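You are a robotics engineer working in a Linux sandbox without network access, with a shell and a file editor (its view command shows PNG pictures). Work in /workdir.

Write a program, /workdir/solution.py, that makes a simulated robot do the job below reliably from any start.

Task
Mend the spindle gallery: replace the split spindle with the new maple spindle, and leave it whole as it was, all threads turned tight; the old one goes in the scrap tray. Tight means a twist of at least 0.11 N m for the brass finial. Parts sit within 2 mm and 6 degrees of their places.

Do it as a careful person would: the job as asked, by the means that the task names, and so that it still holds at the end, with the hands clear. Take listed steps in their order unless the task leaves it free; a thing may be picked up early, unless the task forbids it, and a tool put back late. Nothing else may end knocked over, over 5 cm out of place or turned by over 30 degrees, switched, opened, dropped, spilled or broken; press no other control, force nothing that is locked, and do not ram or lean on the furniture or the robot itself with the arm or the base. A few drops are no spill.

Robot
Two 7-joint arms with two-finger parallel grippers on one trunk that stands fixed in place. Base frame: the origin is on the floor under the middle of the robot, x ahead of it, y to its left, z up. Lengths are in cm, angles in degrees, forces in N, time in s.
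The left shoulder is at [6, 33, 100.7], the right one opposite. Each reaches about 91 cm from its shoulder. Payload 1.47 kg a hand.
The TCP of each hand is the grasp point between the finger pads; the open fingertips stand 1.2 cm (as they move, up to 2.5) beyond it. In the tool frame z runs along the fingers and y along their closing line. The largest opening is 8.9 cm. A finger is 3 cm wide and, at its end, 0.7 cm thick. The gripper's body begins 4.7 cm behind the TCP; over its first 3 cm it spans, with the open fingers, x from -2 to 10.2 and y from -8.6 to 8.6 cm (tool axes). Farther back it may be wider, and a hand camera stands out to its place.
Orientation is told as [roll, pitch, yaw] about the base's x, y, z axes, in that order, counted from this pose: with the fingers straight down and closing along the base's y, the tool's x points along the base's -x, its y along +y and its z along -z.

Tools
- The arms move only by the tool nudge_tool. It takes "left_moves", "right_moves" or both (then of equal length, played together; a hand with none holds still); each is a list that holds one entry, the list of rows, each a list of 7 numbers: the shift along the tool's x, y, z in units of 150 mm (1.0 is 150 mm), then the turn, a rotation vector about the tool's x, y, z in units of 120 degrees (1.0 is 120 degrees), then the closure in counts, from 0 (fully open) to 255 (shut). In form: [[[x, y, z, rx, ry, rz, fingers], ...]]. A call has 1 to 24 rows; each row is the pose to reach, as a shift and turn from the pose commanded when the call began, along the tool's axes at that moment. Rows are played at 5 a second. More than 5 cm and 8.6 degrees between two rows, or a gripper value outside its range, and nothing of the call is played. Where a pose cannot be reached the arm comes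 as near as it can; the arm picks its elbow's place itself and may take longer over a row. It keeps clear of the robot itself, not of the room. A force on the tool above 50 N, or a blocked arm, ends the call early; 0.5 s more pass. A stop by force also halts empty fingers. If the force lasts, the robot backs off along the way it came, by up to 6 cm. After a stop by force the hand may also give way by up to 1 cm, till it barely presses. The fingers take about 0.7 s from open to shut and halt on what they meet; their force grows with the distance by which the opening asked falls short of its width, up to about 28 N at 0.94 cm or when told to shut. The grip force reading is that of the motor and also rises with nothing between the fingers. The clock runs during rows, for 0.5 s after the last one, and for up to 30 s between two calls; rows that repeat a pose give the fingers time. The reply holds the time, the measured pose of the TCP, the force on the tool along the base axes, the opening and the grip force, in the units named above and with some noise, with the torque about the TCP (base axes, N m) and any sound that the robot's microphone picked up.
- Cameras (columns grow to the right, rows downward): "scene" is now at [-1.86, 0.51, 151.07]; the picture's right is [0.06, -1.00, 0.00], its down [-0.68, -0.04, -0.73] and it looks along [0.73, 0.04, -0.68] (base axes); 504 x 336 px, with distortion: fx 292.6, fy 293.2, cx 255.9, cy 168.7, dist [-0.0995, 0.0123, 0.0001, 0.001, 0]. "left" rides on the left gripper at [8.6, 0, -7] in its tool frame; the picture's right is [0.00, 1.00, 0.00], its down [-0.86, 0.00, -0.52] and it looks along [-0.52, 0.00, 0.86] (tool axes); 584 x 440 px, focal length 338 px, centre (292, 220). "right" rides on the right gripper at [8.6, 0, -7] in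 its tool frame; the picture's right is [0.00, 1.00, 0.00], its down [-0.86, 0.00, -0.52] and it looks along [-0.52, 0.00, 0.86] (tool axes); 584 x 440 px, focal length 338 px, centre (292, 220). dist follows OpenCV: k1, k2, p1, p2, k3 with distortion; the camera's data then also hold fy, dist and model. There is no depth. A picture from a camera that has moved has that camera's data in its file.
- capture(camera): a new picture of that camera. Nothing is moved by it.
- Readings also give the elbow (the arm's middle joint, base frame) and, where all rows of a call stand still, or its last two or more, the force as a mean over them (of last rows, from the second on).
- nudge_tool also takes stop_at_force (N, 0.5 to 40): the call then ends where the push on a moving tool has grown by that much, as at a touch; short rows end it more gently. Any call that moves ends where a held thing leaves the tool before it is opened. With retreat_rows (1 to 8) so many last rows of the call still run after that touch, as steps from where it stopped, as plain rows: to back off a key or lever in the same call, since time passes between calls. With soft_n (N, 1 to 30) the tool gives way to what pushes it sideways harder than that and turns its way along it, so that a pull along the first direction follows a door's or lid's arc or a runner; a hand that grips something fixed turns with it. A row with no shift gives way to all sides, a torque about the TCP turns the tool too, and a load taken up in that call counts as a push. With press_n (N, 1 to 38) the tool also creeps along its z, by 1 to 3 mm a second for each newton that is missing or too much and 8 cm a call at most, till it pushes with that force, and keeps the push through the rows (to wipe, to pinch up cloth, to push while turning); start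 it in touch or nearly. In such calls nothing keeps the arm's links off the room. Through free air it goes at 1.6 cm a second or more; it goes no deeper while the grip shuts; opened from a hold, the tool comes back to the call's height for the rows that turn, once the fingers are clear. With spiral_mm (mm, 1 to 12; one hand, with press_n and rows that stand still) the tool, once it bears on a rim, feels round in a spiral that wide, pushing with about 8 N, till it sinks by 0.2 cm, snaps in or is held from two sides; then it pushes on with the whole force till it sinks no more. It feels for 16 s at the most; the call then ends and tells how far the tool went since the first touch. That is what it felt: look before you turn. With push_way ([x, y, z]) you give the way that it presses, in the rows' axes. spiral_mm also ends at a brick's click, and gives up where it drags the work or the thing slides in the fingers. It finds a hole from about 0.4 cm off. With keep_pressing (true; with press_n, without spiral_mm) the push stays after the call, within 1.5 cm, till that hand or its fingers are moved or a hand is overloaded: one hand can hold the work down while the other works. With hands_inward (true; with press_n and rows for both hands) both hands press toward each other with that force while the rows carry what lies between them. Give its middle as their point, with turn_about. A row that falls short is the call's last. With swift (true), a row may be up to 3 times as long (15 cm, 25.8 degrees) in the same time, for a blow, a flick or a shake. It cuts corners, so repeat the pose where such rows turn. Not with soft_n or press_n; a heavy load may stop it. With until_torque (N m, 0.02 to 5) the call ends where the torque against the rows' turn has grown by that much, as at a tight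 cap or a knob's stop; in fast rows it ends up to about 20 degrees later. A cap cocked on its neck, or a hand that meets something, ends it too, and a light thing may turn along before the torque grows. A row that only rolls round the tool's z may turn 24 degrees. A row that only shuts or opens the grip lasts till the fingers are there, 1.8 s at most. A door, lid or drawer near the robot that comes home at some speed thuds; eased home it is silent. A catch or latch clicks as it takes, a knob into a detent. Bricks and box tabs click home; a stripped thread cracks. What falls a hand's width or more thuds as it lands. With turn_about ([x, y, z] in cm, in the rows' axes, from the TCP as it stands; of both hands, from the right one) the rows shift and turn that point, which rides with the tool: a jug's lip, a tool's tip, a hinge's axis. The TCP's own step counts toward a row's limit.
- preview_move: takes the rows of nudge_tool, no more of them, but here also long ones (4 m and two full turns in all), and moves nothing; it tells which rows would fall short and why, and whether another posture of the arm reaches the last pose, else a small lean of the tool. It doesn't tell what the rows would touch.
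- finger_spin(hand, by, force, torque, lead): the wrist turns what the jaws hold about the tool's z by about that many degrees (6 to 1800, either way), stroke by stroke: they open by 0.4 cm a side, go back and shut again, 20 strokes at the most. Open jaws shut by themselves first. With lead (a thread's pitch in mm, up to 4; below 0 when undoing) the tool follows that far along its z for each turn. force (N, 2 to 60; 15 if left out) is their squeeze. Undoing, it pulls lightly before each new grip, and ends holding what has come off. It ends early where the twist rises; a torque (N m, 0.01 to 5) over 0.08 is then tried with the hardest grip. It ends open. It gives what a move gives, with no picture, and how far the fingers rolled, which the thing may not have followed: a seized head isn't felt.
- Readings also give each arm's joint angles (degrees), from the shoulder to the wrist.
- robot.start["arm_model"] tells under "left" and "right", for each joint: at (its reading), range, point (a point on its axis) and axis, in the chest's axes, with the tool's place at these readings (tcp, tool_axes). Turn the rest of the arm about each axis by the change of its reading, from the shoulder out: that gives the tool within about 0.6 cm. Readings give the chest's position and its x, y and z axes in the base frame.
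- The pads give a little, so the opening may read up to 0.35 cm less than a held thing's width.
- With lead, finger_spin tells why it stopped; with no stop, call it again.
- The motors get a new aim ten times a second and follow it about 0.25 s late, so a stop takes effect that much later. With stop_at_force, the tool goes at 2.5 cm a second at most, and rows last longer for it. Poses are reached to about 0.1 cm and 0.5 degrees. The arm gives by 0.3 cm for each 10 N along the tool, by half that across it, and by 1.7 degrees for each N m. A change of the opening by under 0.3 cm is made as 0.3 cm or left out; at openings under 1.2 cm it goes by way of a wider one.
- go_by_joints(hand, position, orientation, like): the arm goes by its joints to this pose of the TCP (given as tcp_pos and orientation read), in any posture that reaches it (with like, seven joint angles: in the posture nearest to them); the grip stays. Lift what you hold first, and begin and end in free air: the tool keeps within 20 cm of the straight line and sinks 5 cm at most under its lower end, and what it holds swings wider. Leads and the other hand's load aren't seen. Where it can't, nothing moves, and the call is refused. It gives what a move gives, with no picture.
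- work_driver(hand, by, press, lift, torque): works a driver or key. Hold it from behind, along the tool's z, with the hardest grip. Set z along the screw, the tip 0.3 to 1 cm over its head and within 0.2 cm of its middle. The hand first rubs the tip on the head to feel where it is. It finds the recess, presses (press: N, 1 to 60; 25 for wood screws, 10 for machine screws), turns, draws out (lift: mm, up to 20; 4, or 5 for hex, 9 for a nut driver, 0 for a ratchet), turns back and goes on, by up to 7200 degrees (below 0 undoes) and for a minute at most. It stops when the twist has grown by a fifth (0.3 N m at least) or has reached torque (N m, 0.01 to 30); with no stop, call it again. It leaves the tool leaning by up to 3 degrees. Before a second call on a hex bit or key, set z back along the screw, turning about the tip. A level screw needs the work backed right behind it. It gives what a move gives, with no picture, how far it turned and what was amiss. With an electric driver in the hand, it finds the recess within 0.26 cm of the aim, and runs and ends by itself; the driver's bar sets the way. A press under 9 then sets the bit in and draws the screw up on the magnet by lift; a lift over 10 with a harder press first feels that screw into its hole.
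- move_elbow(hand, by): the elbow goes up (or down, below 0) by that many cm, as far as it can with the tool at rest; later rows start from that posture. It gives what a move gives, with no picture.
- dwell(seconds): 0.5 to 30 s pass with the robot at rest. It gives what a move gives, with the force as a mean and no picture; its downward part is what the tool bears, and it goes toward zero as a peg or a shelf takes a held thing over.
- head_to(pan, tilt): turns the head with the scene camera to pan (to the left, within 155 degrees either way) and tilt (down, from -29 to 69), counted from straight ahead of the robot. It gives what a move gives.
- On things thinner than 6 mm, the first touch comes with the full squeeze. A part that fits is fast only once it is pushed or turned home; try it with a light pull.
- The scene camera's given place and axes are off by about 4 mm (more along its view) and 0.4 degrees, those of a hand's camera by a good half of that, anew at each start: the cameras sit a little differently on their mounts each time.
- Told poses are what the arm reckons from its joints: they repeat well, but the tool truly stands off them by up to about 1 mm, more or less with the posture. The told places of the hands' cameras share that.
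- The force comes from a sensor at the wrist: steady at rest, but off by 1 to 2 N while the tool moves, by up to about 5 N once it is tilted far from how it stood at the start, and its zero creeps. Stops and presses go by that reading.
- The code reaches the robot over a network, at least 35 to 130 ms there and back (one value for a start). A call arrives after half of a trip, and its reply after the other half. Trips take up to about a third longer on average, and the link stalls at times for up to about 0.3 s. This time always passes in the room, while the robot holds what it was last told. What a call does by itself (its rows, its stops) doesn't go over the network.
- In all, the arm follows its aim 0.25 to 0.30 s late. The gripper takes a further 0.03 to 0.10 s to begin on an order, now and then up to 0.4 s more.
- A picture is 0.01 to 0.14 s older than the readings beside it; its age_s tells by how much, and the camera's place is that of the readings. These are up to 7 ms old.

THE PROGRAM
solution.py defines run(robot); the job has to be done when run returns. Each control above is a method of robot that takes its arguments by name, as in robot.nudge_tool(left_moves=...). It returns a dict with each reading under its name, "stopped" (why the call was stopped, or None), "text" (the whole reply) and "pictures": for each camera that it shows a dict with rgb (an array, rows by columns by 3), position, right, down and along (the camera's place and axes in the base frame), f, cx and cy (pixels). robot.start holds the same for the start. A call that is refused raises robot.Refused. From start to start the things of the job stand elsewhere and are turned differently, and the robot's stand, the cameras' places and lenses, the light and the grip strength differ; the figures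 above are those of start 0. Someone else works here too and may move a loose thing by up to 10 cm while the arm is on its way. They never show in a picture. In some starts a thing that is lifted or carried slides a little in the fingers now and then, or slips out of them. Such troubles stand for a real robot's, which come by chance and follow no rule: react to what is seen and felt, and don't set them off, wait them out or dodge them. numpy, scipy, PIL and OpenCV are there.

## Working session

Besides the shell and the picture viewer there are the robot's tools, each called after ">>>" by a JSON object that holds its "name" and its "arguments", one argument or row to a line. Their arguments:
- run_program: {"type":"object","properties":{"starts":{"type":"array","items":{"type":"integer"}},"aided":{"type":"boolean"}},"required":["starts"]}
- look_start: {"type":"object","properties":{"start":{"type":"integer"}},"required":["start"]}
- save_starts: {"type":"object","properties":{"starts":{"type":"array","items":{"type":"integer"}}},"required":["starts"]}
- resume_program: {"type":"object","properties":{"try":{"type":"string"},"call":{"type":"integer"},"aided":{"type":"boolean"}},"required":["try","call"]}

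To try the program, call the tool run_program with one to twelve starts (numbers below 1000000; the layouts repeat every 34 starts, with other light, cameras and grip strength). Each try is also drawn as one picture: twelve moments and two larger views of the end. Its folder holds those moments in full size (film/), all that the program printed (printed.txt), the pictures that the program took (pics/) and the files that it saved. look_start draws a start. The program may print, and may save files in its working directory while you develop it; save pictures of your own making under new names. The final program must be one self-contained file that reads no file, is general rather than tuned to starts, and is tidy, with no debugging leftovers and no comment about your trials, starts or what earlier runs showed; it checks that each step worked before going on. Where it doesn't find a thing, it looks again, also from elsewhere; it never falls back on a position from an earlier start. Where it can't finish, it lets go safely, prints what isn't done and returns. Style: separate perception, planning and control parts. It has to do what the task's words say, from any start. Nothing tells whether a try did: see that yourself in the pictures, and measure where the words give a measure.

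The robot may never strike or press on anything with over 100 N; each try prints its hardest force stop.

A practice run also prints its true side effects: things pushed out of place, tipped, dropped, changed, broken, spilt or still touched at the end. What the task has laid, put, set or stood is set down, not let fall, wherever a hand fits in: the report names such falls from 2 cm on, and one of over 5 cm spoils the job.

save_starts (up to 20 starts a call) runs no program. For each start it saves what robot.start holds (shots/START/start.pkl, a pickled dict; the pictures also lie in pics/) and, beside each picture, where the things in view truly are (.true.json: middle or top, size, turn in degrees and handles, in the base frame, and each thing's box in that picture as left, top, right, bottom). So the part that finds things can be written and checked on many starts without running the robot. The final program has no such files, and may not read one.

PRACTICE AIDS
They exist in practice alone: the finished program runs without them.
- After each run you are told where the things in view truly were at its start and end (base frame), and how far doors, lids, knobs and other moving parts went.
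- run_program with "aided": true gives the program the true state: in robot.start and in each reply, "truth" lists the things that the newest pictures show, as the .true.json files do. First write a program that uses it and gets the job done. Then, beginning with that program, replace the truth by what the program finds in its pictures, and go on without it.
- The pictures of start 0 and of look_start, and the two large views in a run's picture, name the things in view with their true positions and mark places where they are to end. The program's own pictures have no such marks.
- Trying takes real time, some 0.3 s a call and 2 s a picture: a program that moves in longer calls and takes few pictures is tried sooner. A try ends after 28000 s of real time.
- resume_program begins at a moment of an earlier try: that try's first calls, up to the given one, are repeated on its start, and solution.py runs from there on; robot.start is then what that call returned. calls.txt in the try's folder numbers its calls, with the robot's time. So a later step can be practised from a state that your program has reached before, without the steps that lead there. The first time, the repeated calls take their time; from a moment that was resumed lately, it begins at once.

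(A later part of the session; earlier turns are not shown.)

```bash
cd /workdir && cat src/plan.py
```

```text
# --------------------------------------------------------------------------------------
# Planning
# --------------------------------------------------------------------------------------

SHOULDERS = {"left": np.array([6.0, 33.0, 100.7]), "right": np.array([6.0, -33.0, 100.7])}
WRIST_LENGTH, WRIST_OFFSET, ARM_REACH, WRIST_SWING = 24.68, 7.6, 63.3, 165
LEANS, LEAN_RANGE = (0, 10, 15, 20, 25, 40, 50, 62, -10, -20, -30, -40), (-46, 66)
HEADROOM = 1.5          # under a load that is carried
PORCH = 8.0             # how far in front of the gallery a load is brought round


def free_yaw(side, point):
    """The yaw at which the wrist is in the middle of its range."""
    return 180 + bearing(point - SHOULDERS[side])


def nearest_first(point):
    return sorted(SHOULDERS, key=lambda side: np.linalg.norm(point - SHOULDERS[side]))


def stretch(side, pose):
    wrist = pose.p - WRIST_LENGTH * pose.R[:, 2] - SHOULDERS[side]
    along = wrist @ pose.R[:, 2]
    return np.hypot(along, np.linalg.norm(wrist - along * pose.R[:, 2]) - WRIST_OFFSET)


def reachable(side, *poses):
    return all(stretch(side, pose) <= ARM_REACH and abs(pose.yaw - free_yaw(side, pose.p)) < WRIST_SWING
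               and LEAN_RANGE[0] <= pose.lean <= LEAN_RANGE[1] for pose in poses)


def within_reach(side, pose):
    """`pose`, drawn toward the shoulder as far as need be."""
    for _ in range(200):
        if stretch(side, pose) < ARM_REACH:
            break
        pose = pose.shifted(0.25 * unit((SHOULDERS[side] - pose.p) * [1, 1, 0]))
    return pose


def home(side):
    point = np.array([42, np.copysign(45, SHOULDERS[side][1]), 110])
    return Pose(point, free_yaw(side, point))


def lookout(side, spot):
    """A pose from which the hand's camera looks straight down on `spot`."""
    return within_reach(side, Pose.placing(LENS + 36 * SIGHT, spot, free_yaw(side, spot), -bearing(SIGHT[::-2])))


def in_front(world, pose):
    return pose.shifted(world.base.R[:, 1] * max(0, PORCH - world.base.local(pose.p)[1]))


class Room:
    """What a hand and its load have to keep clear of."""

    def __init__(self, world, *without):
        clouds = [(body, body.cloud()) for body in world.bodies(*without)]
        self.things = [(body, cloud, cloud.min(axis=0), cloud.max(axis=0)) for body, cloud in clouds]
        self.bench = world.bench

    def clears(self, body, margin):
        """Whether `body` stays `margin` away from all things."""
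        points = body.cloud()
        for thing, cloud, low, high in self.things:
            if (points.min(axis=0) < high + margin).all() and (points.max(axis=0) > low - margin).all():
                if thing.holds(points[points[:, 2] < high[2] + margin], margin).any() \
                        or body.holds(cloud, margin).any():
                    return False
        return True

    def admits(self, bodies, poses, margin):
        """Whether `bodies`, which ride with the tool, stay clear of the bench and all things in `poses`."""
        moved = [body.riding(pose) for pose in poses for body in bodies]
        return all(body.cloud()[:, 2].min() > self.bench + margin and self.clears(body, margin) for body in moved)


def routes(world, side, start, goal, width, hold):
    """Free ways from `start` to `goal`, up, across and down again, the lowest first."""
    room, bodies = Room(world), [hand_shape(width), *([hold] if hold else [])]

    def free(way, margin):
        poses = [pose for one, other in zip(way, way[1:]) for pose in one.steps(other, 1.5, 6)]
        return all(stretch(side, pose) < ARM_REACH + 0.3 for pose in poses) and room.admits(bodies, poses, margin)

    for z in np.arange(max(start.p[2], goal.p[2]), 125):
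        first, last = (within_reach(side, pose.at_height(z)) for pose in (start, goal))
        if room.admits(bodies, [first, last], HEADROOM - 0.4):
            for across in ([first, last], [first, in_front(world, first), in_front(world, last), last]):
                if free(across, HEADROOM - 0.4) and free([start, first], 0) and free([last, goal], 0):
                    yield [*across, goal]


def pad_point(lean, depth):
    """The point of the pads that lies `depth` above their lowest corner, and well inside them."""
    sin, cos = abs(np.sin(np.radians(lean))), np.cos(np.radians(lean))
    inset = min(PAD_HALF, depth * (1 - 0.55 * cos) / max(sin, 1e-6))
    return np.array([np.sign(lean) * (inset - PAD_HALF), 0, TIP - (depth - inset * sin) / cos])


def pinched(body, kind, tool):
    """How `body` lies in the tool's axes once the fingers have shut on it."""
    hold = body.within(tool)
    across = max((k for k in range(3) if k != kind.axis), key=lambda k: abs(hold.R[1, k]))
    R = np.zeros((3, 3))
    R[:, kind.axis], R[1, across] = unit(hold.R[:, kind.axis] * [1, 0, 1]), np.copysign(1, hold.R[1, across])
    third = 3 - kind.axis - across
    R[:, third] = np.cross(R[:, third - 2], R[:, third - 1])
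    return hold.at(hold.p * [1, 0, 1], R)


def thickness(hold):
    return float(np.ptp(hold.cloud()[:, 1]))


def pose_for(hold, kind, target, yaw):
    """The pose near `yaw` in which a part that is held as `hold` comes nearest to `target`."""
    if kind is RAILS:
        yaw += wrap(bearing(target.R @ hold.R[1]) - 90 - yaw)
    elif not standing(target, kind):
        yaw += wrap(bearing(target.R[:, 2]) - yaw, 180)
    wanted, held = target.R[:, kind.axis] @ Pose(target.p, yaw).R, hold.R[:, kind.axis]
    return Pose.placing(hold.p, target.p, yaw, wrap(bearing(wanted[::-2]) - bearing(held[::-2])))


def rise_over(body, pose):
    """How far the tool has to rise from `pose` for its open fingers to be well above `body`."""
    cloud = body.cloud()
    top = cloud[np.linalg.norm((cloud - pose.p)[:, :2], axis=1) < 6, 2].max(initial=0)
    return max(3.0, top + 1.2 - fingers(3.0).riding(pose).cloud()[:, 2].min())


def yaws_for(world, side, kind, body):
    """The yaws that are worth a try at `body`, each with its cost."""
    along, middle = bearing(world.base.R[:, 0]), free_yaw(side, body.p)
    liked = along + 180 * ((side == "left") != (kind is RAILS))
    if not standing(body, kind):
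        yaws = bearing(body.R[:, kind.axis]) + np.array([0, 180])
    elif kind is RAILS:
        yaws = bearing(body.R[:, 1]) + np.arange(0, 360, 90)
    else:
        yaws = along + np.arange(0, 360, 15)
    return [(abs(yaw - liked) / 90, yaw) for yaw in middle + wrap(yaws - middle)]


class Grasp(NamedTuple):
    """A pose of a hand about a part, and how far its fingers may open there."""
    side: str
    pose: Pose
    opening: float


def with_room(room, side, pose, hold):
    """The grasp at `pose`, if the open fingers can come there from above and leave again."""
    rise = rise_over(hold.riding(pose), pose)
    if reachable(side, pose, pose.raised(rise)):
        for opening in thickness(hold) + np.array([2.0, 1.0]):
            if room.admits([hand_shape(opening)], [pose, *pose.steps(pose.raised(rise), 1.5, 6)], 0.1):
                return Grasp(side, pose, opening)
    return None


class Turning(NamedTuple):
    """How a finial is turned on its stud: about `centre`, by `span` a stroke, to both sides of `pose`."""
    side: str
    centre: np.ndarray
    pose: Pose
    span: float

    def at(self, angle, height):
        return self.pose.swung(self.centre, angle).raised(height)

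    def about(self, point):
        """The same about the vertical through `point`."""
        shift = (point - self.centre) * [1, 1, 0]
        return self._replace(centre=self.centre + shift, pose=self.pose.shifted(shift))

    def arc(self, start, end, first_height, last_height, pace=20.0):
        """The rows of a stroke. Only a pure roll of the tool may go at the full pace."""
        rows = int(np.ceil(max(abs(end - start) / min(pace, 7.5 if self.pose.lean else pace), 1)))
        return [self.at(*row) for row in np.linspace((start, first_height), (end, last_height), rows + 1)[1:]]


def on_stud(world, finial):
    return standing(finial.body, FINIALS) and np.linalg.norm(finial.body.p - finial.seat.riding(world.base).p) < 1.3


def plan_turning(world, finial):
    centre, along = finial.seat.riding(world.base).p, bearing(world.base.R[:, 0])
    for (lean, span), side in product(((0, 240), (10, 120), (15, 120), (15, 90), (20, 90), (25, 90)),
                                      nearest_first(centre)):
        yaw = free_yaw(side, centre) + wrap(along - free_yaw(side, centre), 15)
        pose = Pose.placing(pad_point(lean, FINIALS.depth), centre, yaw, lean)
        if reachable(side, pose.raised(5), *(pose.swung(centre, k * span / 2).raised(2.5) for k in (-1, 1))):
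            return Turning(side, centre, pose, span)
    raise Trouble(f"the {finial.name} is out of reach")


class Goal:
    """Where a part is to be set down: as any of `targets`, the best first."""
    sink = 0.0

    def __init__(self, world, part):
        self.world, self.part = world, part

    def suits(self, side, pose, hold):
        return True

    def placement(self, room, side, hold):
        """The best target for the part as it is held, with the grasp that it is let go in, or None."""
        kind, options = self.part.kind, []
        for rank, target in enumerate(self.targets()):
            for cost, yaw in yaws_for(self.world, side, kind, target):
                pose = pose_for(hold, kind, target, yaw)
                if abs(wrap(pose.yaw - yaw)) < 20 and reachable(side, pose) and self.suits(side, pose, hold) \
                        and (kind is not RAILS or abs((target.R @ hold.R[1])[2]) < 0.1):
                    options.append((cost + rank, target, pose))
        for _, target, pose in sorted(options, key=lambda option: option[0]):
            if not self.sink:       # where the fingers would reach the bench first, the part has a little way to fall
                lowest = fingers(round(thickness(hold), 1)).riding(pose).cloud()[:, 2].min()
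                pose = pose.raised(np.clip(self.world.bench + 0.15 - lowest, 0, 0.7))
            grasp = with_room(room, side, pose, hold)
            if grasp and reachable(side, pose.raised(self.sink + HEADROOM)):
                return target, grasp
        return None


class Bench(Goal):
    """A free place on the bench in front of the gallery, for a part with any of the `axes` (the gallery's)."""

    def __init__(self, world, part, axes):
        super().__init__(world, part)
        self.axes, self.found = axes, None

    def targets(self):
        if self.found is None:
            world, room, options = self.world, Room(self.world, self.part.body), []
            for x, y, R in product(range(-16, 29, 2), (11.5, 9.5), self.axes):
                body = resting(self.part.kind.shape, world.base.R @ R, 0)
                body = body.at(body.p + world.base.point((x, y, 0)))
                if room.clears(body, 2.5):
                    options.append((abs(x - self.part.parking) - y + 30 * world.clutter(body), body))
            self.found = [body for _, body in sorted(options, key=lambda option: option[0])[:16]]
        return self.found

    def reached(self):
        body, local = self.part.body, self.part.body.within(self.world.base)
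        return 7.5 < local.p[1] < 16 and body.cloud()[:, 2].min() < self.world.bench + 0.4 \
            and any(local.R[2] @ R[2] > 0.99 for R in self.axes)


class Tray(Goal):
    """The scrap tray, in which a spindle is laid as flat as the hand can."""

    def targets(self):
        tray, found = self.world.tray, []
        for slope, aside, way, end in product((90, 75, 62, 52, 40), (0, 10, -10, 25, -25), (0, 180), (0, 180)):
            R = tray.R @ turn("z", aside + way)
            body = resting(SPINDLE, R @ turn("y", slope) @ turn("x", end), tray.p[2] + TRAY_FLOOR)
            found.append(body.at(body.p + tray.p * [1, 1, 0] - R[:, 0] * 4.4 * (1 - np.sin(np.radians(slope)))))
        return found

    def reached(self):
        return bool((np.abs(self.world.tray.local(self.part.body.cloud())) < [7.5, 4.5, 3]).all())


class Seat(Goal):
    """The part's own place in the gallery."""

    def __init__(self, world, part):
        super().__init__(world, part)
        self.sink = part.kind.sink
        self.turning = plan_turning(world, part) if part.kind is FINIALS else None

    def targets(self):
        seat = self.part.seat.riding(self.world.base)
        if self.turning:
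            return [seat]
        return [seat, seat.at(seat.p, seat.R @ turn("z" if self.part.kind is RAILS else "x", 180))]

    def suits(self, side, pose, hold):
        if self.turning:
            start = self.turning.pose.yaw + self.turning.span / 2
            return side == self.turning.side and abs(pose.yaw - start) < 7 \
                and abs(pose.lean - self.turning.pose.lean) < 12
        return self.part.kind is not RAILS or np.linalg.norm(hold.p) < 8

    def reached(self):
        body, axis = self.part.body, self.part.kind.axis
        return (self.part.tight or not self.turning) and any(
            np.linalg.norm(body.p - seat.p) < 0.4 and body.R[:, axis] @ seat.R[:, axis] > 0.995
            and body.R[2] @ seat.R[2] > 0.995 for seat in self.targets())


def parking(world, part):
    """On the bench, the way up that the part has in the gallery."""
    return Bench(world, part, [np.eye(3), turn("z", 180)] if part.kind is RAILS else [np.eye(3)])


def stopovers(world, part):
    """Places to set a part down and take it anew, where no single grasp brings it to its goal."""
    if part.kind is RAILS:
        on_end = [turn("z", yaw) @ turn("y", way) for yaw in (0, 180, 90, 270) for way in (90, -90)]
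        as_it_lies = [turn("z", yaw) @ turn("x", roll) for yaw in (0, 180) for roll in (90, 180, 270)]
        return [parking(world, part), Bench(world, part, on_end), Bench(world, part, as_it_lies)]
    if part.kind is FINIALS:
        return [parking(world, part), Bench(world, part, [turn("z", yaw) @ LYING for yaw in (0, 180)])]
    return [Bench(world, part, [turn("z", yaw) @ turn("y", slope) for yaw in (0, 180) for slope in slopes])
            for slopes in ((90,), (62, 118))]


def last_resorts(world, part, hold):
    """The bench for a part that is held too awkwardly for anything else, in the ways from which it falls least."""
    axes = sorted((Pose(np.zeros(3), 0, lean).R @ hold.R for lean in LEANS),
                  key=lambda R: resting(part.kind.shape, R, 0).p[2])
    return [Bench(world, part, [R, turn("z", 180) @ R]) for R in axes]


def plan_grasp(world, goal, at_work, failed):
    """The best grasp of the goal's part that can also bring it there, or None."""
    part, room = goal.part, Room(world)
    body, kind, targets = part.body, part.kind, goal.targets()
    axis, cloud, options = body.R[:, kind.axis], body.cloud(), []
    for side in SHOULDERS if targets else ():
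        far = sum(np.linalg.norm(point - SHOULDERS[side]) for point in (body.p, targets[0].p)) / 30
        for (cost, yaw), lean in product(yaws_for(world, side, kind, body), LEANS):
            ahead = np.copysign(1, axis @ Pose(body.p, yaw).R[:, 0])
            for rank, along in enumerate([kind.neck] if standing(body, kind) else kind.spots):
                if standing(body, kind):
                    point, depth = body.p + axis * np.sign(axis[2]) * along, kind.depth
                else:
                    point = body.p + axis * ahead * along
                    depth = point[2] - cloud[np.abs((cloud - point) @ axis) < 1, 2].min() - 0.18
                options.append((far + cost + rank / 3 + abs(lean - kind.lean) / 20 + 0.5 * (side != at_work),
                                side, Pose.placing(pad_point(lean, depth), point, yaw, lean)))
    placeable = {}
    for _, side, pose in sorted(options, key=lambda option: option[0]):
        if reachable(side, pose) and not any(side == grasp.side and np.allclose(pose.R, grasp.pose.R, atol=0.3)
                                             for grasp in failed):
            hold = pinched(body, kind, pose)
            key = (side, *hold.p.round(1), *(hold.R if kind is RAILS else hold.R[:, 2]).round(1).flat)
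            if key not in placeable:
                placeable[key] = goal.placement(Room(world, body), side, hold)
            grasp = placeable[key] and with_room(room, side, pose, hold)
            if grasp:
                return grasp
    return None
```

```bash
cd /workdir && cat src/control.py
```

```text
# --------------------------------------------------------------------------------------
# Control
# --------------------------------------------------------------------------------------

SHUT, WIDEST, MAX_ROWS = 255, 8.6, 24
HOME_JOINTS = [-18.0, 15.0, 0.0, 100.0, 0.0, 65.0, 0.0]


class Hand:
    """One arm with its gripper. `pose` is the pose that it was last sent to."""

    def __init__(self, robot, side):
        self.robot, self.side, self.reply, self.closure = robot, side, robot.start, 0
        self.take_measured_pose()

    def read(self, name):
        return np.array(self.reply[f"{self.side}_{name}"], float)

    @property
    def width(self):
        return float(self.read("width"))

    @property
    def tool(self):
        """The fingers as they are measured to stand."""
        R = Rotation.from_euler("xyz", self.read("orientation"), degrees=True).as_matrix() @ FINGERS_DOWN
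        return fingers(round(self.width, 1)).at(self.read("tcp_pos"), R)

    def take_measured_pose(self):
        tool = self.origin = self.tool
        middle = free_yaw(self.side, tool.p)
        self.pose = Pose(tool.p, middle + wrap(bearing(tool.R[:, 1]) - 90 - middle),
                         np.degrees(np.arctan2(tool.R[2, 0], -tool.R[2, 2])))

    def moves(self, poses):
        """`poses` as the rows of a call."""
        rows, before = [], np.zeros(3)
        for pose in poses:
            angles = Rotation.from_matrix(self.origin.R.T @ pose.R).as_rotvec(degrees=True)
            before = min(angles, angles - 360 * unit(angles), key=lambda way: np.linalg.norm(way - before))
            rows.append([*((pose.p - self.origin.p) @ self.origin.R / 15).tolist(), *(before / 120).tolist(),
                         self.closure])
        return {f"{self.side}_moves": [rows]}

    def can_follow(self, way):
        poses = [pose for one, other in zip([self.pose, *way], way) for pose in one.steps(other, 15, 30)]
        poses = poses[::-1][::len(poses) // MAX_ROWS + 1][::-1]
        return "fall short" not in self.robot.preview_move(**self.moves(poses))["text"]

    def play(self, poses, **options):
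        """Go through `poses`, one a row. False where the twist that `until_torque` asks for ends it."""
        for first in range(0, len(poses), MAX_ROWS):
            rows = poses[first:first + MAX_ROWS]
            self.reply = self.robot.nudge_tool(**self.moves(rows), **options)
            self.pose = self.origin = rows[-1]
            if self.reply["stopped"]:
                self.take_measured_pose()
                if "until_torque" in options and "torque" in self.reply["stopped"]:
                    return False
                raise Mishap(self.reply["stopped"].split(";")[0])
        return True

    def line(self, goal, step=3.0, **options):
        """Go straight to `goal`, gently at both ends, and check that the tool has come there."""
        poses = self.pose.steps(goal, step, 7.5)
        if len(poses) > 2:
            poses = [self.pose.toward(poses[0], 0.4), *poses[:-1], poses[-2].toward(goal, 0.7), goal]
        self.play(poses, **options)
        if np.linalg.norm(self.tool.p - goal.p) > 0.7 or np.abs(self.tool.R - goal.R).max() > 0.06:
            self.take_measured_pose()
            raise Mishap("the arm fell short")

    def settle(self, goal, **options):
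        """Go to `goal` in free air, and take out what the arm reads itself to be off."""
        self.line(goal, **options)
        for _ in range(4):
            if (np.abs(self.tool.p - goal.p) < [0.055, 0.055, 0.1]).all() and np.abs(self.tool.R - goal.R).max() < 0.005:
                break
            self.origin = self.tool
            self.play([goal])

    def unfold(self, goal):
        """Go to `goal` by the joints, into the posture with the elbow up."""
        angles = Rotation.from_matrix(goal.R @ FINGERS_DOWN).as_euler("xyz", degrees=True)
        self.reply = self.robot.go_by_joints(hand=self.side, position=goal.p.tolist(),
                                             orientation=angles.tolist(), like=HOME_JOINTS)
        self.wrench()
        self.take_measured_pose()

    def open(self, width):
        closure = int(np.clip(round((WIDEST - width) * 30.4), 0, SHUT))
        if closure != self.closure:
            self.closure = closure
            self.play([self.pose])

    def shut(self):
        self.closure = SHUT
        self.play([self.pose])

    def wrench(self):
        """The force and the torque on the tool at rest, in one row."""
        self.reply = self.robot.dwell(seconds=0.5)
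        return np.r_[self.read("mean force"), self.read("wrist_torque")]

    def creep(self, by, limit, zero, step=0.1):
        """Step up or down. False where the force against that grows beyond `limit`."""
        for pose in self.pose.steps(self.pose.raised(by), step, 1):
            self.play([pose])
            against = -np.sign(by)
            if against * (self.read("ft_force")[2] - zero[2]) > limit and against * (self.wrench() - zero)[2] > limit:
                return False
        return True

    def feel_down(self, by, limit):
        """Step down, giving way to what pushes sideways, till the load is borne or caught at one end."""
        zero, start, borne = self.wrench(), self.pose, 0
        force, torque = np.zeros((2, 3))
        while self.pose.p[2] > start.p[2] - by and borne < 4:
            step, twist = np.zeros(3), 0.0
            if np.hypot(*force[:2]) > 1.2 and np.hypot(*(self.pose.p - start.p)[:2]) < 0.3:
                step = 0.05 * unit(force * [1, 1, 0])
            if abs(torque[2]) > 0.15 and abs(self.pose.yaw - start.yaw) < 1.5:
                twist = np.copysign(0.3, torque[2])
            if force[2] > limit or abs(torque @ self.pose.R[:, 1]) > 0.15:
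                borne += 1
                if not step.any() and not twist:
                    break
            else:
                step[2] = -0.1
            self.play([self.pose.shifted(step).swung(self.pose.p, twist)])
            force, torque = np.split(self.wrench() - zero, 2)


class Arms:
    """Both hands with the cameras. One hand is at work at a time; `hold` is how its `load` lies in it."""

    def __init__(self, robot):
        self.robot = robot
        self.hands = {side: Hand(robot, side) for side in SHOULDERS}
        self.cameras = {name: Camera() for name in ("scene", *SHOULDERS)}
        self.hand = self.hands["left"]
        self.world = self.load = self.hold = None

    def use(self, side):
        if side != self.hand.side:
            self.travel(home(self.hand.side))
            self.hand = self.hands[side]
            self.world.move_base(self.cameras[side].base or self.world.base)
        return self.hand

    def travel(self, goal):
        """Bring the hand and its load to `goal` by the lowest free way; the last descent stops at a touch."""
        hand = self.hand
        for way in islice(routes(self.world, hand.side, hand.pose, goal, hand.width, self.hold), 0, 12, 2):
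            if hand.can_follow(way):
                break
        else:
            raise Blocked("no free way for the hand")
        for pose in way:
            if np.linalg.norm(pose.p - hand.pose.p) > 0.01 or not np.allclose(pose.R, hand.pose.R, atol=0.001):
                low = pose.p[2] < min(hand.pose.p[2] - 1, self.world.bench + FINIAL_SEAT)
                hand.line(pose, 2.0 if self.load else 3.0, **({"stop_at_force": 6} if low else {}))

    def look(self):
        side = self.hand.side
        return View(self.robot.capture(camera=side)["pictures"][side], self.cameras[side], self.hand.tool)

    def look_at(self, spot, side=None):
        """A view of `spot` from above, by the hand at work unless that is empty and too far away."""
        side = side or self.hand.side
        if not self.load and np.linalg.norm((spot - SHOULDERS[side])[:2]) > 80:
            side = nearest_first(spot)[0]
        self.use(side)
        self.travel(lookout(side, spot))
        if not self.load:
            self.hand.open(WIDEST)
        return self.look()

    def look_from_head(self, direction=None):
        if direction:
            self.robot.head_to(pan=direction[0], tilt=direction[1])
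        return View(self.robot.capture(camera="scene")["pictures"]["scene"], self.cameras["scene"])

    def holding(self):
        return self.load is not None and self.hand.width > 0.3

    def pinch(self, part, hold):
        """Shut the fingers on `part` and check them by their opening."""
        self.hand.shut()
        self.load, self.hold, part.state = part, hold, "held"
        if abs(self.hand.width - thickness(hold)) > 0.45:
            self.let_go(max(self.hand.width, thickness(hold)) + 1.0, "lost")
            raise Mishap(f"the fingers did not close on the {part.name}")

    def check_hold(self):
        """See how the load lies in the fingers now. Gives the view."""
        view = self.look()
        if not self.holding():
            raise Mishap(f"the {self.load.name} is not in the fingers")
        seen = see_hold(view, self.world, self.load, self.hand.tool, self.hold)
        if seen:
            self.hold = pinched(seen.riding(self.hand.pose), self.load.kind, self.hand.pose).at(seen.p)
        return view

    def let_go(self, opening, state):
        """Open the fingers and take the hand up from the part."""
        hand, part = self.hand, self.load
        part.body, part.state = self.hold.riding(hand.tool), state
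        self.load = self.hold = None
        hand.open(opening)
        hand.line(within_reach(hand.side, hand.pose.raised(rise_over(part.body, hand.pose))), 1.5)

    def recover(self):
        """After a mishap, bring the hand into free air. What it cannot lift freely, it lets go."""
        hand = self.hand
        zero = hand.wrench()
        if self.holding() and hand.creep(self.load.kind.sink + 0.5, 3, zero, 0.3):
            return
        if self.load:
            self.let_go(hand.width + 1.0, "lost")
        else:
            if hand.closure == SHUT:
                hand.open(hand.width + 1.0)
            hand.line(within_reach(hand.side, hand.pose.raised(5)), stop_at_force=10)
```

```bash
cd /workdir && cat src/job.py
```

```text
# --------------------------------------------------------------------------------------
# The job
# --------------------------------------------------------------------------------------

TRIES = 14
TIGHT = 0.12            # the twist that a finial has to stand, a little over what is asked
THREAD_ANGLE = 360 * THREAD / PITCH
SEARCH_OFFSETS = [np.zeros(3), np.zeros(3)] + [turn("z", 135 * k) @ [0.13 + 0.01 * k, 0, 0] for k in range(8)]


class Job(Arms):

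    def steps(self):
        return [("find the gallery, the new spindle and the tray", self.survey),
                ("take off the finials and the rail", self.take_apart),
                ("lay the split spindle in the tray", self.scrap),
                ("set in the new spindle", self.fill_row),
                ("put the rail back", self.cap),
                ("screw both finials on tight", self.fasten),
                ("check the whole", self.inspect)]

    # Finding things

    def survey(self):
        for hand in self.hands.values():
            hand.unfold(home(hand.side))
        world = self.world = World(self.spot_gallery())
        views = self.study("left", world.finials[1]) + self.study("right", world.finials[0])
        spots = [(0, 16), (-26, 10), (26, 10), (0, -4), (-26, -4), (26, -4)]
        while not take_stock(views, world):
            if not spots:
                raise Trouble("the tray, the new spindle or the split one is not to be seen")
            views.append(self.look_at(world.base.point((*spots.pop(0), 0))))

    def spot_gallery(self):
        """The gallery's base as the head sees it, or failing that a hand."""
        def views():
            for direction in (None, (0, 45), (25, 45), (-25, 45)):
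                yield self.look_from_head(direction)
            for side, hand in self.hands.items():
                self.hand = hand
                hand.line(lookout(side, np.array([52, SHOULDERS[side][1] / 3, BENCH_HEIGHT + 8])))
                view = self.look()
                hand.line(home(side))
                yield view

        for view in views():
            base = find_gallery([view], (62, 0), (32, 55), range(0, 180, 6))
            if base:
                return base
        raise Trouble("the gallery is not to be seen")

    def study(self, side, finial):
        """Look at one end of the gallery with one hand, and learn how its camera sits. Gives the views."""
        world, overviews = self.world, []
        for y in (9, 4, 14):
            overviews.append(self.look_at(world.base.point((finial.seat.p[0], y, 0)), side))
            yaws = bearing(world.base.R[:, 0]) + np.arange(-4, 5, 2)
            world.move_base(find_gallery(overviews[-1:], world.base.p, (20, 25), yaws) or world.base)
            views, above = list(overviews), finial.body.p + UP * 5.8
            for angle in (90, 0, -90):
                self.travel(within_reach(side, Pose(above, free_yaw(side, above) + angle)))
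                views.append(self.look())
            if calibrate(views, world, self.cameras[side]):
                return views
        raise Trouble(f"the {side} hand's camera does not make out the gallery")

    def find(self, part):
        """Look for a lost part: first about where it was last, then all over the bench."""
        world, views = self.world, []
        x, y, _ = world.base.local(part.body.p)
        for radius, spots in ((14, [(x - 5, max(y, 8)), (x + 5, max(y, 8) + 4)]),
                              (24, [(x - 12, -2), (x + 12, -2)]),
                              (60, [(-26, 12), (0, 14), (26, 12), (26, -8), (-26, -8)])):
            views += [self.look_at(world.base.point((*spot, 0))) for spot in spots]
            body = seek_part(views, world, part, radius)
            if body:
                part.body, part.state = body, "loose"
                return
        raise Trouble(f"the {part.name} is not to be found")

    def sight(self, part, views):
        """Check that a part is about where it should be, and note just where."""
        body, mark = match_part(views, self.world, part, part.body, 0.4)
        if mark < 0.35:
            part.state = "lost"
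            raise Mishap(f"the {part.name} is not where it was")
        if part.state == "loose":
            part.body = body

    def sight_tray(self, view):
        """Look for the tray anew if it does not show under the load."""
        world, before = self.world, self.world.tray
        if share([view], before, steel_blue, [self.hold.riding(self.hand.tool)]) < 0.7:
            world.tray = find_tray([self.look_at(before.p)], world) or before
            if np.linalg.norm(world.tray.p - before.p) > 1:
                raise Mishap("the tray has been moved")

    # Moving parts

    def bring(self, part, goal_for):
        """Bring a part to its goal, whatever has to be found, set down or taken anew on the way."""
        blocked, grasp, failures = [], None, 0
        for _ in range(TRIES):
            try:
                if part.state == "lost":
                    self.find(part)
                goal, grasp = goal_for(self.world, part), None
                if part.state != "held" and goal.reached():
                    if isinstance(goal, Seat):
                        self.world.seat(part)
                    return
                goals = [goal, *stopovers(self.world, part)]
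                if part.kind is FINIALS and part.state != "held" and on_stud(self.world, part):
                    self.unscrew(part)
                elif part.state != "held":
                    grasp = next(filter(None, (plan_grasp(self.world, goal, self.hand.side, blocked)
                                               for goal in goals)), None)
                    self.take(part, grasp)
                    grasp = None
                self.put(goals if failures < 2 else goals[1:])
                failures = 0
            except Mishap as mishap:
                self.note(part, mishap)
                failures = failures + 1 if self.holding() else 0
                if isinstance(mishap, Blocked) and grasp:
                    blocked.append(grasp)
                self.back_off()
        raise Trouble(f"the {part.name} could not be brought to its place")

    def note(self, part, mishap):
        print(f"With the {part.name}: {mishap}. Trying again.")

    def back_off(self):
        for _ in range(3):
            try:
                return self.recover()
            except Mishap:
                continue
        raise Trouble("the hand does not come free")

    def approach(self, part, grasp):
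        """Bring the open fingers about a part, looking at it on the way. Gives how it will be held."""
        hand, hold = self.use(grasp.side), pinched(part.body, part.kind, grasp.pose)

        def aim():
            if part.state == "seated":
                see_base(self.look(), self.world)
            else:
                self.sight(part, [self.look()])
            return pose_for(hold, part.kind, part.body, grasp.pose.yaw)

        hand.open(grasp.opening)
        self.travel(grasp.pose.raised(rise_over(part.body, grasp.pose)))
        pose = aim()
        hand.line(pose.at_height(hand.pose.p[2]))
        try:
            hand.settle(pose, stop_at_force=5)
        except Mishap:
            part.state = "lost"
            raise
        if part.state == "loose":
            hand.settle(aim())
        return hold

    def take(self, part, grasp):
        if grasp is None:
            raise Trouble(f"the {part.name} cannot be taken where it lies")
        hold = self.approach(part, grasp)
        zero = self.hand.wrench()
        self.pinch(part, hold)
        if not self.hand.creep(part.kind.sink + 0.1, 3, zero, 0.25):
            raise Mishap("it sticks")
        self.hand.line(self.hand.pose.raised(HEADROOM - 0.1), 1.0)

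    def put(self, goals):
        """Bring the load to the first of `goals` that it can come to as it is held."""
        self.check_hold()
        room = Room(self.world)
        for goal in goals + last_resorts(self.world, self.load, self.hold):
            placement = goal.placement(room, self.hand.side, self.hold)
            if placement:
                return self.insert(goal, *placement) if isinstance(goal, Seat) else self.set_down(goal, *placement)
        raise Trouble(f"there is no place for the {self.load.name}")

    def hover(self, target, grasp, height):
        """Bring the load to `height` over `target`. Gives the pose in which it would be there."""
        pose = pose_for(self.hold, self.load.kind, target, grasp.pose.yaw)
        if abs(pose.lean - grasp.pose.lean) > 10:
            raise Mishap("it has turned in the fingers")
        self.travel(pose.raised(height))
        return pose

    def set_down(self, goal, target, grasp):
        hand, part = self.hand, self.load
        self.hover(target, grasp, HEADROOM + 0.5)
        view = self.check_hold()
        if isinstance(goal, Tray):
            self.sight_tray(view)
        self.hover(target, grasp, HEADROOM)
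        if hand.creep(-HEADROOM - 0.6, 1.5, hand.wrench(), 0.15):
            raise Mishap("nothing bears it there")
        if part.kind is SPINDLES:       # it may fall flat and roll
            self.let_go(grasp.opening, "lost")
        else:
            self.let_go(grasp.opening, "loose")
            self.sight(part, [self.look()])

    def insert(self, goal, target, grasp):
        """Feel the load into its seat, a little to another side each time that it does not go in."""
        hand, part, world = self.hand, self.load, self.world
        for offset in SEARCH_OFFSETS:
            if part.kind is SPINDLES:       # it stands out better against the bench than against the gallery
                self.travel(in_front(world, grasp.pose.raised(goal.sink + HEADROOM)))
                self.check_hold()
            self.hover(target, grasp, goal.sink + HEADROOM)
            view = self.look() if part.kind is SPINDLES else self.check_hold()
            see_base(view, world, [self.hold.riding(hand.tool)])
            seat = max(goal.targets(), key=lambda seat: (seat.R * target.R).sum())
            pose = pose_for(self.hold, part.kind, seat, grasp.pose.yaw).shifted(offset)
            hand.settle(pose.raised(goal.sink + 0.8))
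            zero = hand.wrench()
            hand.feel_down(goal.sink + 1.3, 2.5)
            above = hand.pose.p[2] - pose.p[2]
            if part.kind is FINIALS and above < goal.sink + 0.2 and self.thread_takes(zero):
                return self.screw_down(part, goal.turning)
            if part.kind is not FINIALS and above < 0.3:
                self.let_go(grasp.opening, "seated")
                world.seat(part)
                return self.sight(part, [self.look()])
            if not hand.creep(goal.sink + 0.3 - above + 0.5, 3, zero, 0.3):
                raise Mishap("it sticks")
        raise Mishap("it does not go in")

    # Turning finials

    def regrip(self, turning, angle, height):
        """Open the fingers, swing them round the finial to `angle` and shut them again."""
        hand = self.hand
        hand.open(3.7)
        now = hand.pose.yaw - turning.pose.yaw
        if not np.allclose(hand.pose.p, turning.at(now, height).p, atol=0.12):
            hand.line(turning.at(now, height))
        hand.play(turning.arc(now, angle, height, height))
        hand.shut()
        if abs(hand.width - thickness(FINIAL)) > 0.3:
            raise Mishap("the fingers did not close on it")

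    def unscrew(self, finial):
        """Turn a finial off its stud; a light pull tells when it is free."""
        turning = plan_turning(self.world, finial)
        height = float(np.clip(finial.body.p[2] - turning.centre[2], 0, THREAD))
        turned = 0 if finial.state == "seated" else THREAD_ANGLE
        finial.body = finial.body.at(turning.centre + UP * height, np.eye(3))
        hold = self.approach(finial, Grasp(turning.side, turning.at(0, height), 4.3))
        hand, half = self.hand, turning.span / 2
        turning = turning.about(finial.body.p)
        finial.state, finial.tight = "lost", False
        zero = hand.wrench()
        for _ in range(int((THREAD_ANGLE + 900) / turning.span)):
            self.regrip(turning, -half, height)
            risen = min(height + turning.span * PITCH / 360, THREAD + 0.05)
            hand.play(turning.arc(-half, half, height, risen))
            height, turned = risen, turned + turning.span
            if turned >= THREAD_ANGLE:
                self.load, self.hold, finial.state = finial, hold, "held"
                if hand.creep(FINIAL_BORE + 0.5, 2.2, zero):
                    return hand.line(hand.pose.raised(HEADROOM - 0.5))
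                hand.line(turning.at(half, height))
                self.load, self.hold, finial.state = None, None, "lost"
        raise Trouble(f"the {finial.name} does not come off")

    def thread_takes(self, zero):
        """Give the held finial a first turn on its stud, and try it with a light pull."""
        hand = self.hand
        first = Turning(hand.side, self.hold.riding(hand.pose).p, hand.pose, 90)
        hand.play(first.arc(0, -90, 0, -0.03))
        start = hand.pose
        if hand.creep(0.6, 2.2, zero):
            return False
        hand.line(start)
        return True

    def screw_down(self, finial, turning):
        """Turn a finial down to the rail, tighten it as hard as the pads can and check the twist."""
        hand, half = self.hand, turning.span / 2
        turning = turning.about(self.hold.riding(hand.pose).p)
        finial.body, finial.state = finial.seat.riding(self.world.base), "lost"
        self.load = self.hold = None
        for turned in np.arange(90, THREAD_ANGLE + 900, turning.span):
            high, low = np.maximum(THREAD - (turned + np.array([0, turning.span])) * PITCH / 360, 0)
            self.regrip(turning, half, high)
            if not hand.play(turning.arc(half, -half, high, low), **({"until_torque": 0.07} if low < 0.12 else {})):
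                break
        for count in range(10):
            self.regrip(turning, 45, 0)
            if not hand.play(turning.arc(45, -45, 0, 0, 4), **({"until_torque": TIGHT} if count >= 4 else {})):
                finial.tight = True
                break
        hand.open(4.3)
        hand.line(turning.at(hand.pose.yaw - turning.pose.yaw, 0))
        hand.play(turning.arc(hand.pose.yaw - turning.pose.yaw, 0, 0, 0))
        hand.line(turning.at(0, 4.4), 1.5)
        self.world.seat(finial)
        self.sight(finial, [self.look()])
        if not finial.tight:
            raise Mishap("it does not come tight")

    # Checks

    def check(self, parts, views):
        """Mark those of `parts` as lost that do not show in their places."""
        for part in parts:
            try:
                self.sight(part, views)
            except Mishap as mishap:
                self.note(part, mishap)

    def take_apart(self):
        for part in (*self.world.finials, self.world.rail):
            self.bring(part, parking)

    def scrap(self):
        self.bring(self.world.split, Tray)

    def fill_row(self):
        """Set in the new spindle, and any other that is no longer in its socket."""
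        world = self.world
        self.bring(world.spare, Seat)
        self.check(world.spindles, [self.look_at(world.base.point((0, 11, 0)))])
        for spindle in world.spindles:
            self.bring(spindle, Seat)

    def cap(self):
        self.bring(self.world.rail, Seat)

    def fasten(self):
        for finial in self.world.finials[::-1]:
            self.bring(finial, Seat)

    def inspect(self):
        world = self.world
        views = [self.look_at(world.base.point((x, 12, 0))) for x in STUDS]
        self.check(world.parts, views)
        self.bring(world.split, Tray)
        for part in world.parts:
            if part.state == "lost":
                self.find(part)
                if not Seat(world, part).reached():
                    raise Trouble(f"the {part.name} is not in its place")

    def stand_down(self):
        """Set down what is still held, and take the hands clear."""
        try:
            if self.load:
                self.back_off()
            if self.load:
                self.put(stopovers(self.world, self.load))
        except (Trouble, Mishap, self.robot.Refused):
            if self.load:
                self.hand.creep(-self.hand.pose.p[2] + self.world.bench, 1.5, self.hand.wrench(), 0.3)
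                self.let_go(self.hand.width + 1.0, "lost")
        if self.world:
            self.travel(home(self.hand.side))


def run(robot):
    job = Job(robot)
    steps = job.steps()
    try:
        while steps:
            steps[0][1]()
            steps.pop(0)
    except (Trouble, Mishap, robot.Refused) as trouble:
        print(f"Stopped: {trouble}. Not done: {'; '.join(name for name, _ in steps)}.")
    else:
        print("The gallery is mended, its finials are tight and the split spindle lies in the tray.")
    try:
        job.stand_down()
    except (Trouble, Mishap, robot.Refused) as trouble:
        print(f"The hand could not be taken back: {trouble}.")
```

```bash
cd /workdir && cat src/log.py an.py rp.py t_drop.py && cat ed.py dev.py && ls && ls tries 2>/dev/null | tail -30
```

```text
# ---- development only ----
import pickle, sys, time, traceback
np.set_printoptions(precision=2, suppress=True, linewidth=200)
LOG, TRACE, STATE = [], open('trace.txt', 'w'), {'t': 0, 'n': 0, 'truth': []}
def tr(*a): print('%4d %4.0f' % (STATE['n'], STATE['t']), *a, file=TRACE); TRACE.flush()
class Spy:
    def __init__(s, r): s.r, s.start, s.Refused = r, r.start, r.Refused
    def __getattr__(s, name):
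        f = getattr(s.r, name)
        def call(**kw):
            r = f(**kw); STATE['n'] += 1; STATE['t'] = r.get('time_s', STATE['t'])
            STATE['live'] = r.get('truth', [])
            if name == 'capture': STATE['truth'] = r.get('truth', [])
            for l in r['text'].split('\n'):
                if 'sound' in l or 'heard' in l or 'thud' in l or 'crack' in l: tr('SOUND', l)
            if r.get('stopped'): tr('STOP', r['stopped'][:90])
            if name == 'preview_move' and 'short' in r['text']: tr('PREVIEW', r['text'][:150])
            return r
        return call
NAMES = {'rail': 'gallery rail', 'left finial': 'brass finial', 'right finial': 'brass finial', 'new spindle': 'new maple spindle'}
def err(part, body):
    if body is None: return None
    c = [t for t in STATE['truth'] if t['name'] == NAMES.get(part.name, part.name) and 'centre' in t]
    if not c: return 'at %s' % body.p
    p = body.p + (0.12 * body.R[:, 2] if part.kind is FINIALS else 0)
    t = min(c, key=lambda t: np.linalg.norm(p - t['centre']))
    return 'err %s tilt %.0f/%s' % (p - t['centre'], np.degrees(np.arccos(np.clip(body.R[2, 2], -1, 1))), t['tilt'])
def ps(p): return '%s y%.0f l%.1f' % (p.p, p.yaw, p.lean)
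def wrapf(owner, name, after=None, before=None):
    f = owner[name] if isinstance(owner, dict) else getattr(owner, name)
    def g(*a, **k):
        if before: before(*a, **k)
        r = f(*a, **k)
        if after: after(r, *a, **k)
        return r
    owner.__setitem__(name, g) if isinstance(owner, dict) else setattr(owner, name, g)
def pr(b): return None if b is None else (b.p, b.R)
def keep(view, job, *a, **k):
    w = job.world; pic = dict(view.picture); pic['rgb'] = cv2.imencode('.png', pic['rgb'])[1]
    tag = '/'.join(f.name for f in traceback.extract_stack()[-7:-2] if f.name not in ('g', 'call', '<lambda>', '<listcomp>', 'run', 'real_run'))
    cam = 'scene' if 'dist' in pic and np.any(pic['dist']) else job.hand.side
    LOG.append(dict(tag=tag, n=STATE['n'], cam=cam, pic=pic, truth=STATE['truth'], tool=pr(job.hand.tool), width=job.hand.width, hold=pr(job.hold), load=job.load and job.load.name,
        mount=job.cameras[cam].mount.copy(), cast=job.cameras[cam].cast,
        world=w and dict(base=pr(w.base), tray=pr(w.tray), holder=pr(w.holder), parts=[(p.name, p.state, pr(p.body), p.seat.p) for p in w.parts])))
    tr('  pic', len(LOG) - 1, tag)
G_ = globals()
wrapf(Arms, 'look', keep); wrapf(Arms, 'look_from_head', keep)
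wrapf(G_, 'match_part', lambda r, v, w, part, b, s: tr('  match', part.name, 'mark %.2f moved' % r[1], r[0].p - b.p, err(part, r[0])) if sys._getframe(2).f_code.co_name == 'sight' else None)
wrapf(G_, 'see_hold', lambda r, v, w, part, tool, hold: tr('  hold', part.name, r and (r.p - hold.p), err(part, (r or hold).riding(tool))))
wrapf(G_, 'seek_part', lambda r, v, w, part, rad: tr('  seek', part.name, rad, r and r.p, err(part, r)))
wrapf(G_, 'calibrate', lambda r, v, w, c: tr('  cal', r, c.mount, w.base.p, '%.2f' % bearing(w.base.R[:, 0])))
wrapf(G_, 'see_base', lambda r, v, w, l=(): l and tr('  seat', w.base.p, '%.2f' % bearing(w.base.R[:, 0])))
def fin(r, s, t, a, h):
    c = [x for x in STATE.get('live', []) if x['name'] == 'brass finial']
    if c: STATE.setdefault('fin', []).append('%.2f/%.2f/%.1f' % (s.hand.pose.p[2], s.hand.tool.p[2], min(c, key=lambda x: np.linalg.norm(x['centre'] - t.centre))['centre'][2]))
wrapf(Job, 'regrip', fin)
wrapf(Job, 'unscrew', lambda r, s, f: tr('  unscrewed', *STATE.pop('fin', [])[::-1][:30:3][::-1]))
wrapf(G_, 'plan_grasp', lambda r, w, goal, *a: tr('grasp', goal.part.name, type(goal).__name__, r and (r.side, ps(r.pose), round(r.opening, 1))))
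wrapf(Job, 'bring', before=lambda s, part, goal: tr('BRING', part.name, goal.__name__, part.state))
wrapf(Job, 'set_down', before=lambda s, goal, t, g: tr('set_down', t.p, ps(g.pose)))
wrapf(Job, 'insert', before=lambda s, goal, t, g: tr('insert', t.p, ps(g.pose)))
wrapf(Job, 'thread_takes', lambda r, s, z: tr('  thread takes', r))
wrapf(Job, 'note', before=lambda s, part, m: tr('MISHAP', part.name, m, ps(s.hand.pose), s.hand.width))
wrapf(Arms, 'let_go', before=lambda s, o, st: tr('  let go', s.hold.riding(s.hand.tool).p, st))
_feel = Hand.feel_down
def feel(s, by, limit):
    z0, p0, rows, w = s.wrench(), s.pose, [], s.wrench
    def wr():
        r = w(); rows.append(np.r_[s.pose.p - p0.p, s.pose.yaw - p0.yaw, r - z0]); return r
    s.wrench = wr
    try: _feel(s, by, limit)
    finally: del s.wrench
    for r in rows:
        if np.abs(r[4:7]).max() > 0.8 or np.abs(r[7:]).max() > 0.08 or r is rows[-1]: tr('     ', r)
Hand.feel_down = feel
real_run = run
def run(robot):
    t = time.process_time()
    try: real_run(Spy(robot))
    finally:
        tr('cpu %.0f' % (time.process_time() - t)); pickle.dump(LOG, open('log.pkl', 'wb'))
"""an.py RUNPREFIX : short account of the traces"""
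import sys,glob,re,numpy as np
for d in sorted(glob.glob('runs/%s*'%sys.argv[1])):
    try: L=open(d+'/trace.txt').read().split('\n')
    except OSError: continue
    print('==',d[5:],L[-2]); ins=0
    for l in L:
        m=re.search(r'err \[(.*?)\]',l); e=np.abs(np.array(m.group(1).split(),float)) if m else np.zeros(3)
        k=re.search(r'mark ([\d.]+)',l); t=re.search(r'tilt (\d+)/(\d+)',l)
        if 'insert [' in l or 'BRING' in l: ins=0
        if ' seat [' in l: ins+=1
        bad=any(w in l for w in('MISHAP','SOUND','PREVIEW','cal False','takes False','None','DROP')) or ('STOP' in l and 'torque' not in l and 'left the' not in l) or (' seek ' in l and 'split' not in l) \
            or e[:2].max()>0.24 or e[2]>0.35 or (k and float(k.group(1))<0.5) or (t and abs(int(t.group(1))-int(t.group(2)))>3) or (' seat [' in l and ins>1)
        if bad: print(l[:150])
from dev import *
src('geometry','shapes','parts','view','world','plan'); from dev import *
def entry(r,i): return load(r)[i]
def rview(e):
    c=Camera(); c.mount=e['mount'].copy(); c.cast=e['cast']; pic=dict(e['pic']); pic['rgb']=cv2.imdecode(pic['rgb'],1)
    return View(pic,c,None if e['cam']=='scene' else rtool(e))
def rtool(e): return fingers(round(e['width'],1)).at(*e['tool'])
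def rworld(e):
    s=e['world']; w=World(BASE.at(*s['base'])); w.tray=s['tray'] and TRAY.at(*s['tray'])
    P=s['parts']
    if len(P)>8: w.add_spare(SPINDLE.at(*P[8][2]),[p for p,q in zip(w.parts,P) if q[0]=='split spindle'][0]); w.holder=HOLDER.at(*s['holder'])
    for p,q in zip(w.parts,P): p.state=q[1]; p.body=p.kind.shape.at(*q[2])
    w.clutter=lambda b:0
    return w
def part_of(w,name): return [p for p in w.parts if p.name==name][0]
def show(items,name='a'):
    ims=[]
    for e,extra in items:
        v=rview(e); ims.append(lab(draw(v,extra,1) if extra else v.picture['rgb'],'%d %s'%(e['n'],e['tag'][-30:])))
    sheet(ims,name=name)
if __name__=='__main__':
    L=load(sys.argv[1]); show([(L[int(i)],[]) for i in sys.argv[2:]])
"""t_drop.py kind n seed: planner on random drop poses"""
from dev import *
import t_plan as tp
from t_plan import *
kind,n,seed=sys.argv[1],int(sys.argv[2]),int(sys.argv[3]); rng=np.random.default_rng(seed); bad=0
for k in range(n):
    G=LAY[rng.integers(9)]; w=mk(G)
    def park(p,x,y=11.5): p.body=resting(p.kind.shape,w.base.R,0); p.body=p.body.at(p.body.p+w.base.point((x,y,0))); p.state='loose'
    park(w.finials[0],-14); park(w.finials[1],26)
    p,goal={'f':(w.finials[rng.integers(2)],Seat),'r':(w.rail,Seat),'s':(w.spare,Seat),'o':(w.split,Tray)}[kind]
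    if kind in 'so': park(w.rail,6)
    if kind!='o': w.split.state='lost'
    if kind in 'fr': w.seat(w.spare)
    if kind=='f': p.state='lost'
    while True:
        R=p.kind.rests[rng.integers(len(p.kind.rests))] if kind!='r' else turn('x',rng.choice([0,90,180,270]))
        yaw=rng.uniform(0,360) if kind!='r' else rng.normal(0,12)+rng.choice([0,180])
        xy=(rng.uniform(-25,30),rng.uniform(-9,16)) if kind!='r' else (rng.uniform(-8,14),rng.uniform(5,16))
        b=resting(p.kind.shape,w.base.R@turn('z',yaw)@R,0); b=b.at(b.p+w.base.point((*xy,0))); p.state='lost'
        if Room(w).clears(b,0.05): break
    p.body=b; p.state='loose'; t=time.time()
    r=sim(w,p,goal,verbose=False)
    if not r or time.time()-t>20: bad+=not r; print(G,p.name,np.round(xy,1),'yaw %.0f'%yaw,'tilt %.0f'%np.degrees(np.arccos(b.R[2,2])),r,'%.0fs'%(time.time()-t))
print(kind,'bad',bad,'of',n)
def sub(f,a,b):
    f='/workdir/src/'+f+'.py'; s=open(f).read(); assert s.count(a)==1,(f,a,s.count(a)); open(f,'w').write(s.replace(a,b))
def between(f,a,b,new):
    f='/workdir/src/'+f+'.py'; s=open(f).read(); i=s.index(a); j=s.index(b,i+1) if b else len(s); open(f,'w').write(s[:i]+new+s[j:])
import pickle,sys,time,cv2,numpy as np
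from vw import *
np.set_printoptions(precision=2,suppress=True,linewidth=170)
def src(*names):
    for n in names: exec(compile(open(f'/workdir/src/{n}.py').read(),n,'exec'),globals())
def T(e,name,near=None):
    c=[t for t in e['truth'] if t['name']==name and 'centre' in t]
    if near is not None: c.sort(key=lambda t:np.linalg.norm(np.array(t['centre'])-near))
    return c[0] if c else None
def draw(v,bodies,zoom=2,crop=None,others=(),col=(0,255,255)):
    im=v.picture['rgb']; x0,y0,x1,y1=crop or (0,0,im.shape[1],im.shape[0])
    M=np.array([[zoom,0,(0.5-x0)*zoom-0.5],[0,zoom,(0.5-y0)*zoom-0.5]],float)
    out=cv2.warpAffine(np.ascontiguousarray(im),M,(int((x1-x0)*zoom),int((y1-y0)*zoom)),flags=cv2.INTER_CUBIC)
    for k,b in enumerate(bodies):
        e=Edges(v,[b],[*others,*bodies[:k],*bodies[k+1:]])
        for p in v.project(b.point(e.local)):
            q=M@[*p,1]; cv2.circle(out,(int(q[0]*16),int(q[1]*16)),16,col,-1,cv2.LINE_AA,4)
    return out
def around(v,p,r):
    c=v.project(np.array(p,float)); return (int(c[0]-r),int(c[1]-r),int(c[0]+r),int(c[1]+r))
RUNS=['021_start1','021_start2','021_start3']+['022_start%d'%k for k in (0,1,3,4,5,6,7,8,9,10,11,12)]
def tool(e): return np.array(e['tcp_pos']), Rotation.from_euler('xyz',e['orientation'],degrees=True).as_matrix()@FINGERS_DOWN
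def mkview(e,cam):
    if e['cam']=='scene': return View(e['pic'],cam)
    return View(e['pic'],cam,fingers(round(e['width'],1)).at(*tool(e)))
def gallery(G):
    Z=turn('z',90); g=np.array([G[0],G[1],80.0])
    P=lambda x,z: g+Z@[x,0,z]
    return dict(plinth=PLINTH.at(g,Z),base=BASE.at(g,Z),rail=RAIL.at(P(0,10.3),Z),f0=FINIAL.at(P(-12.8,12.6),Z),f1=FINIAL.at(P(12.8,12.6),Z),
      **{'s%d'%k:SPINDLE.at(P(x,6.1),Z) for k,x in enumerate(SOCKETS)},holder=HOLDER.at(g+[-3,23.5,0],Z),spare=SPINDLE.at(g+[-3,23.5,5.1],Z),tray=TRAY.at(g+[-3,-24.5,0]))
__pycache__
an.py
body.py
build.sh
cal.pkl
dev.py
e1.py
ed.py
kin.py
lib.py
mont.py
pics
rp.py
runs
shots
solution.py
src
start0
t1.py
t_base.py
t_cal.py
t_drop.py
t_hold.py
t_plan.py
t_prof.py
t_slide.py
truth.py
vw.py
z.py
```

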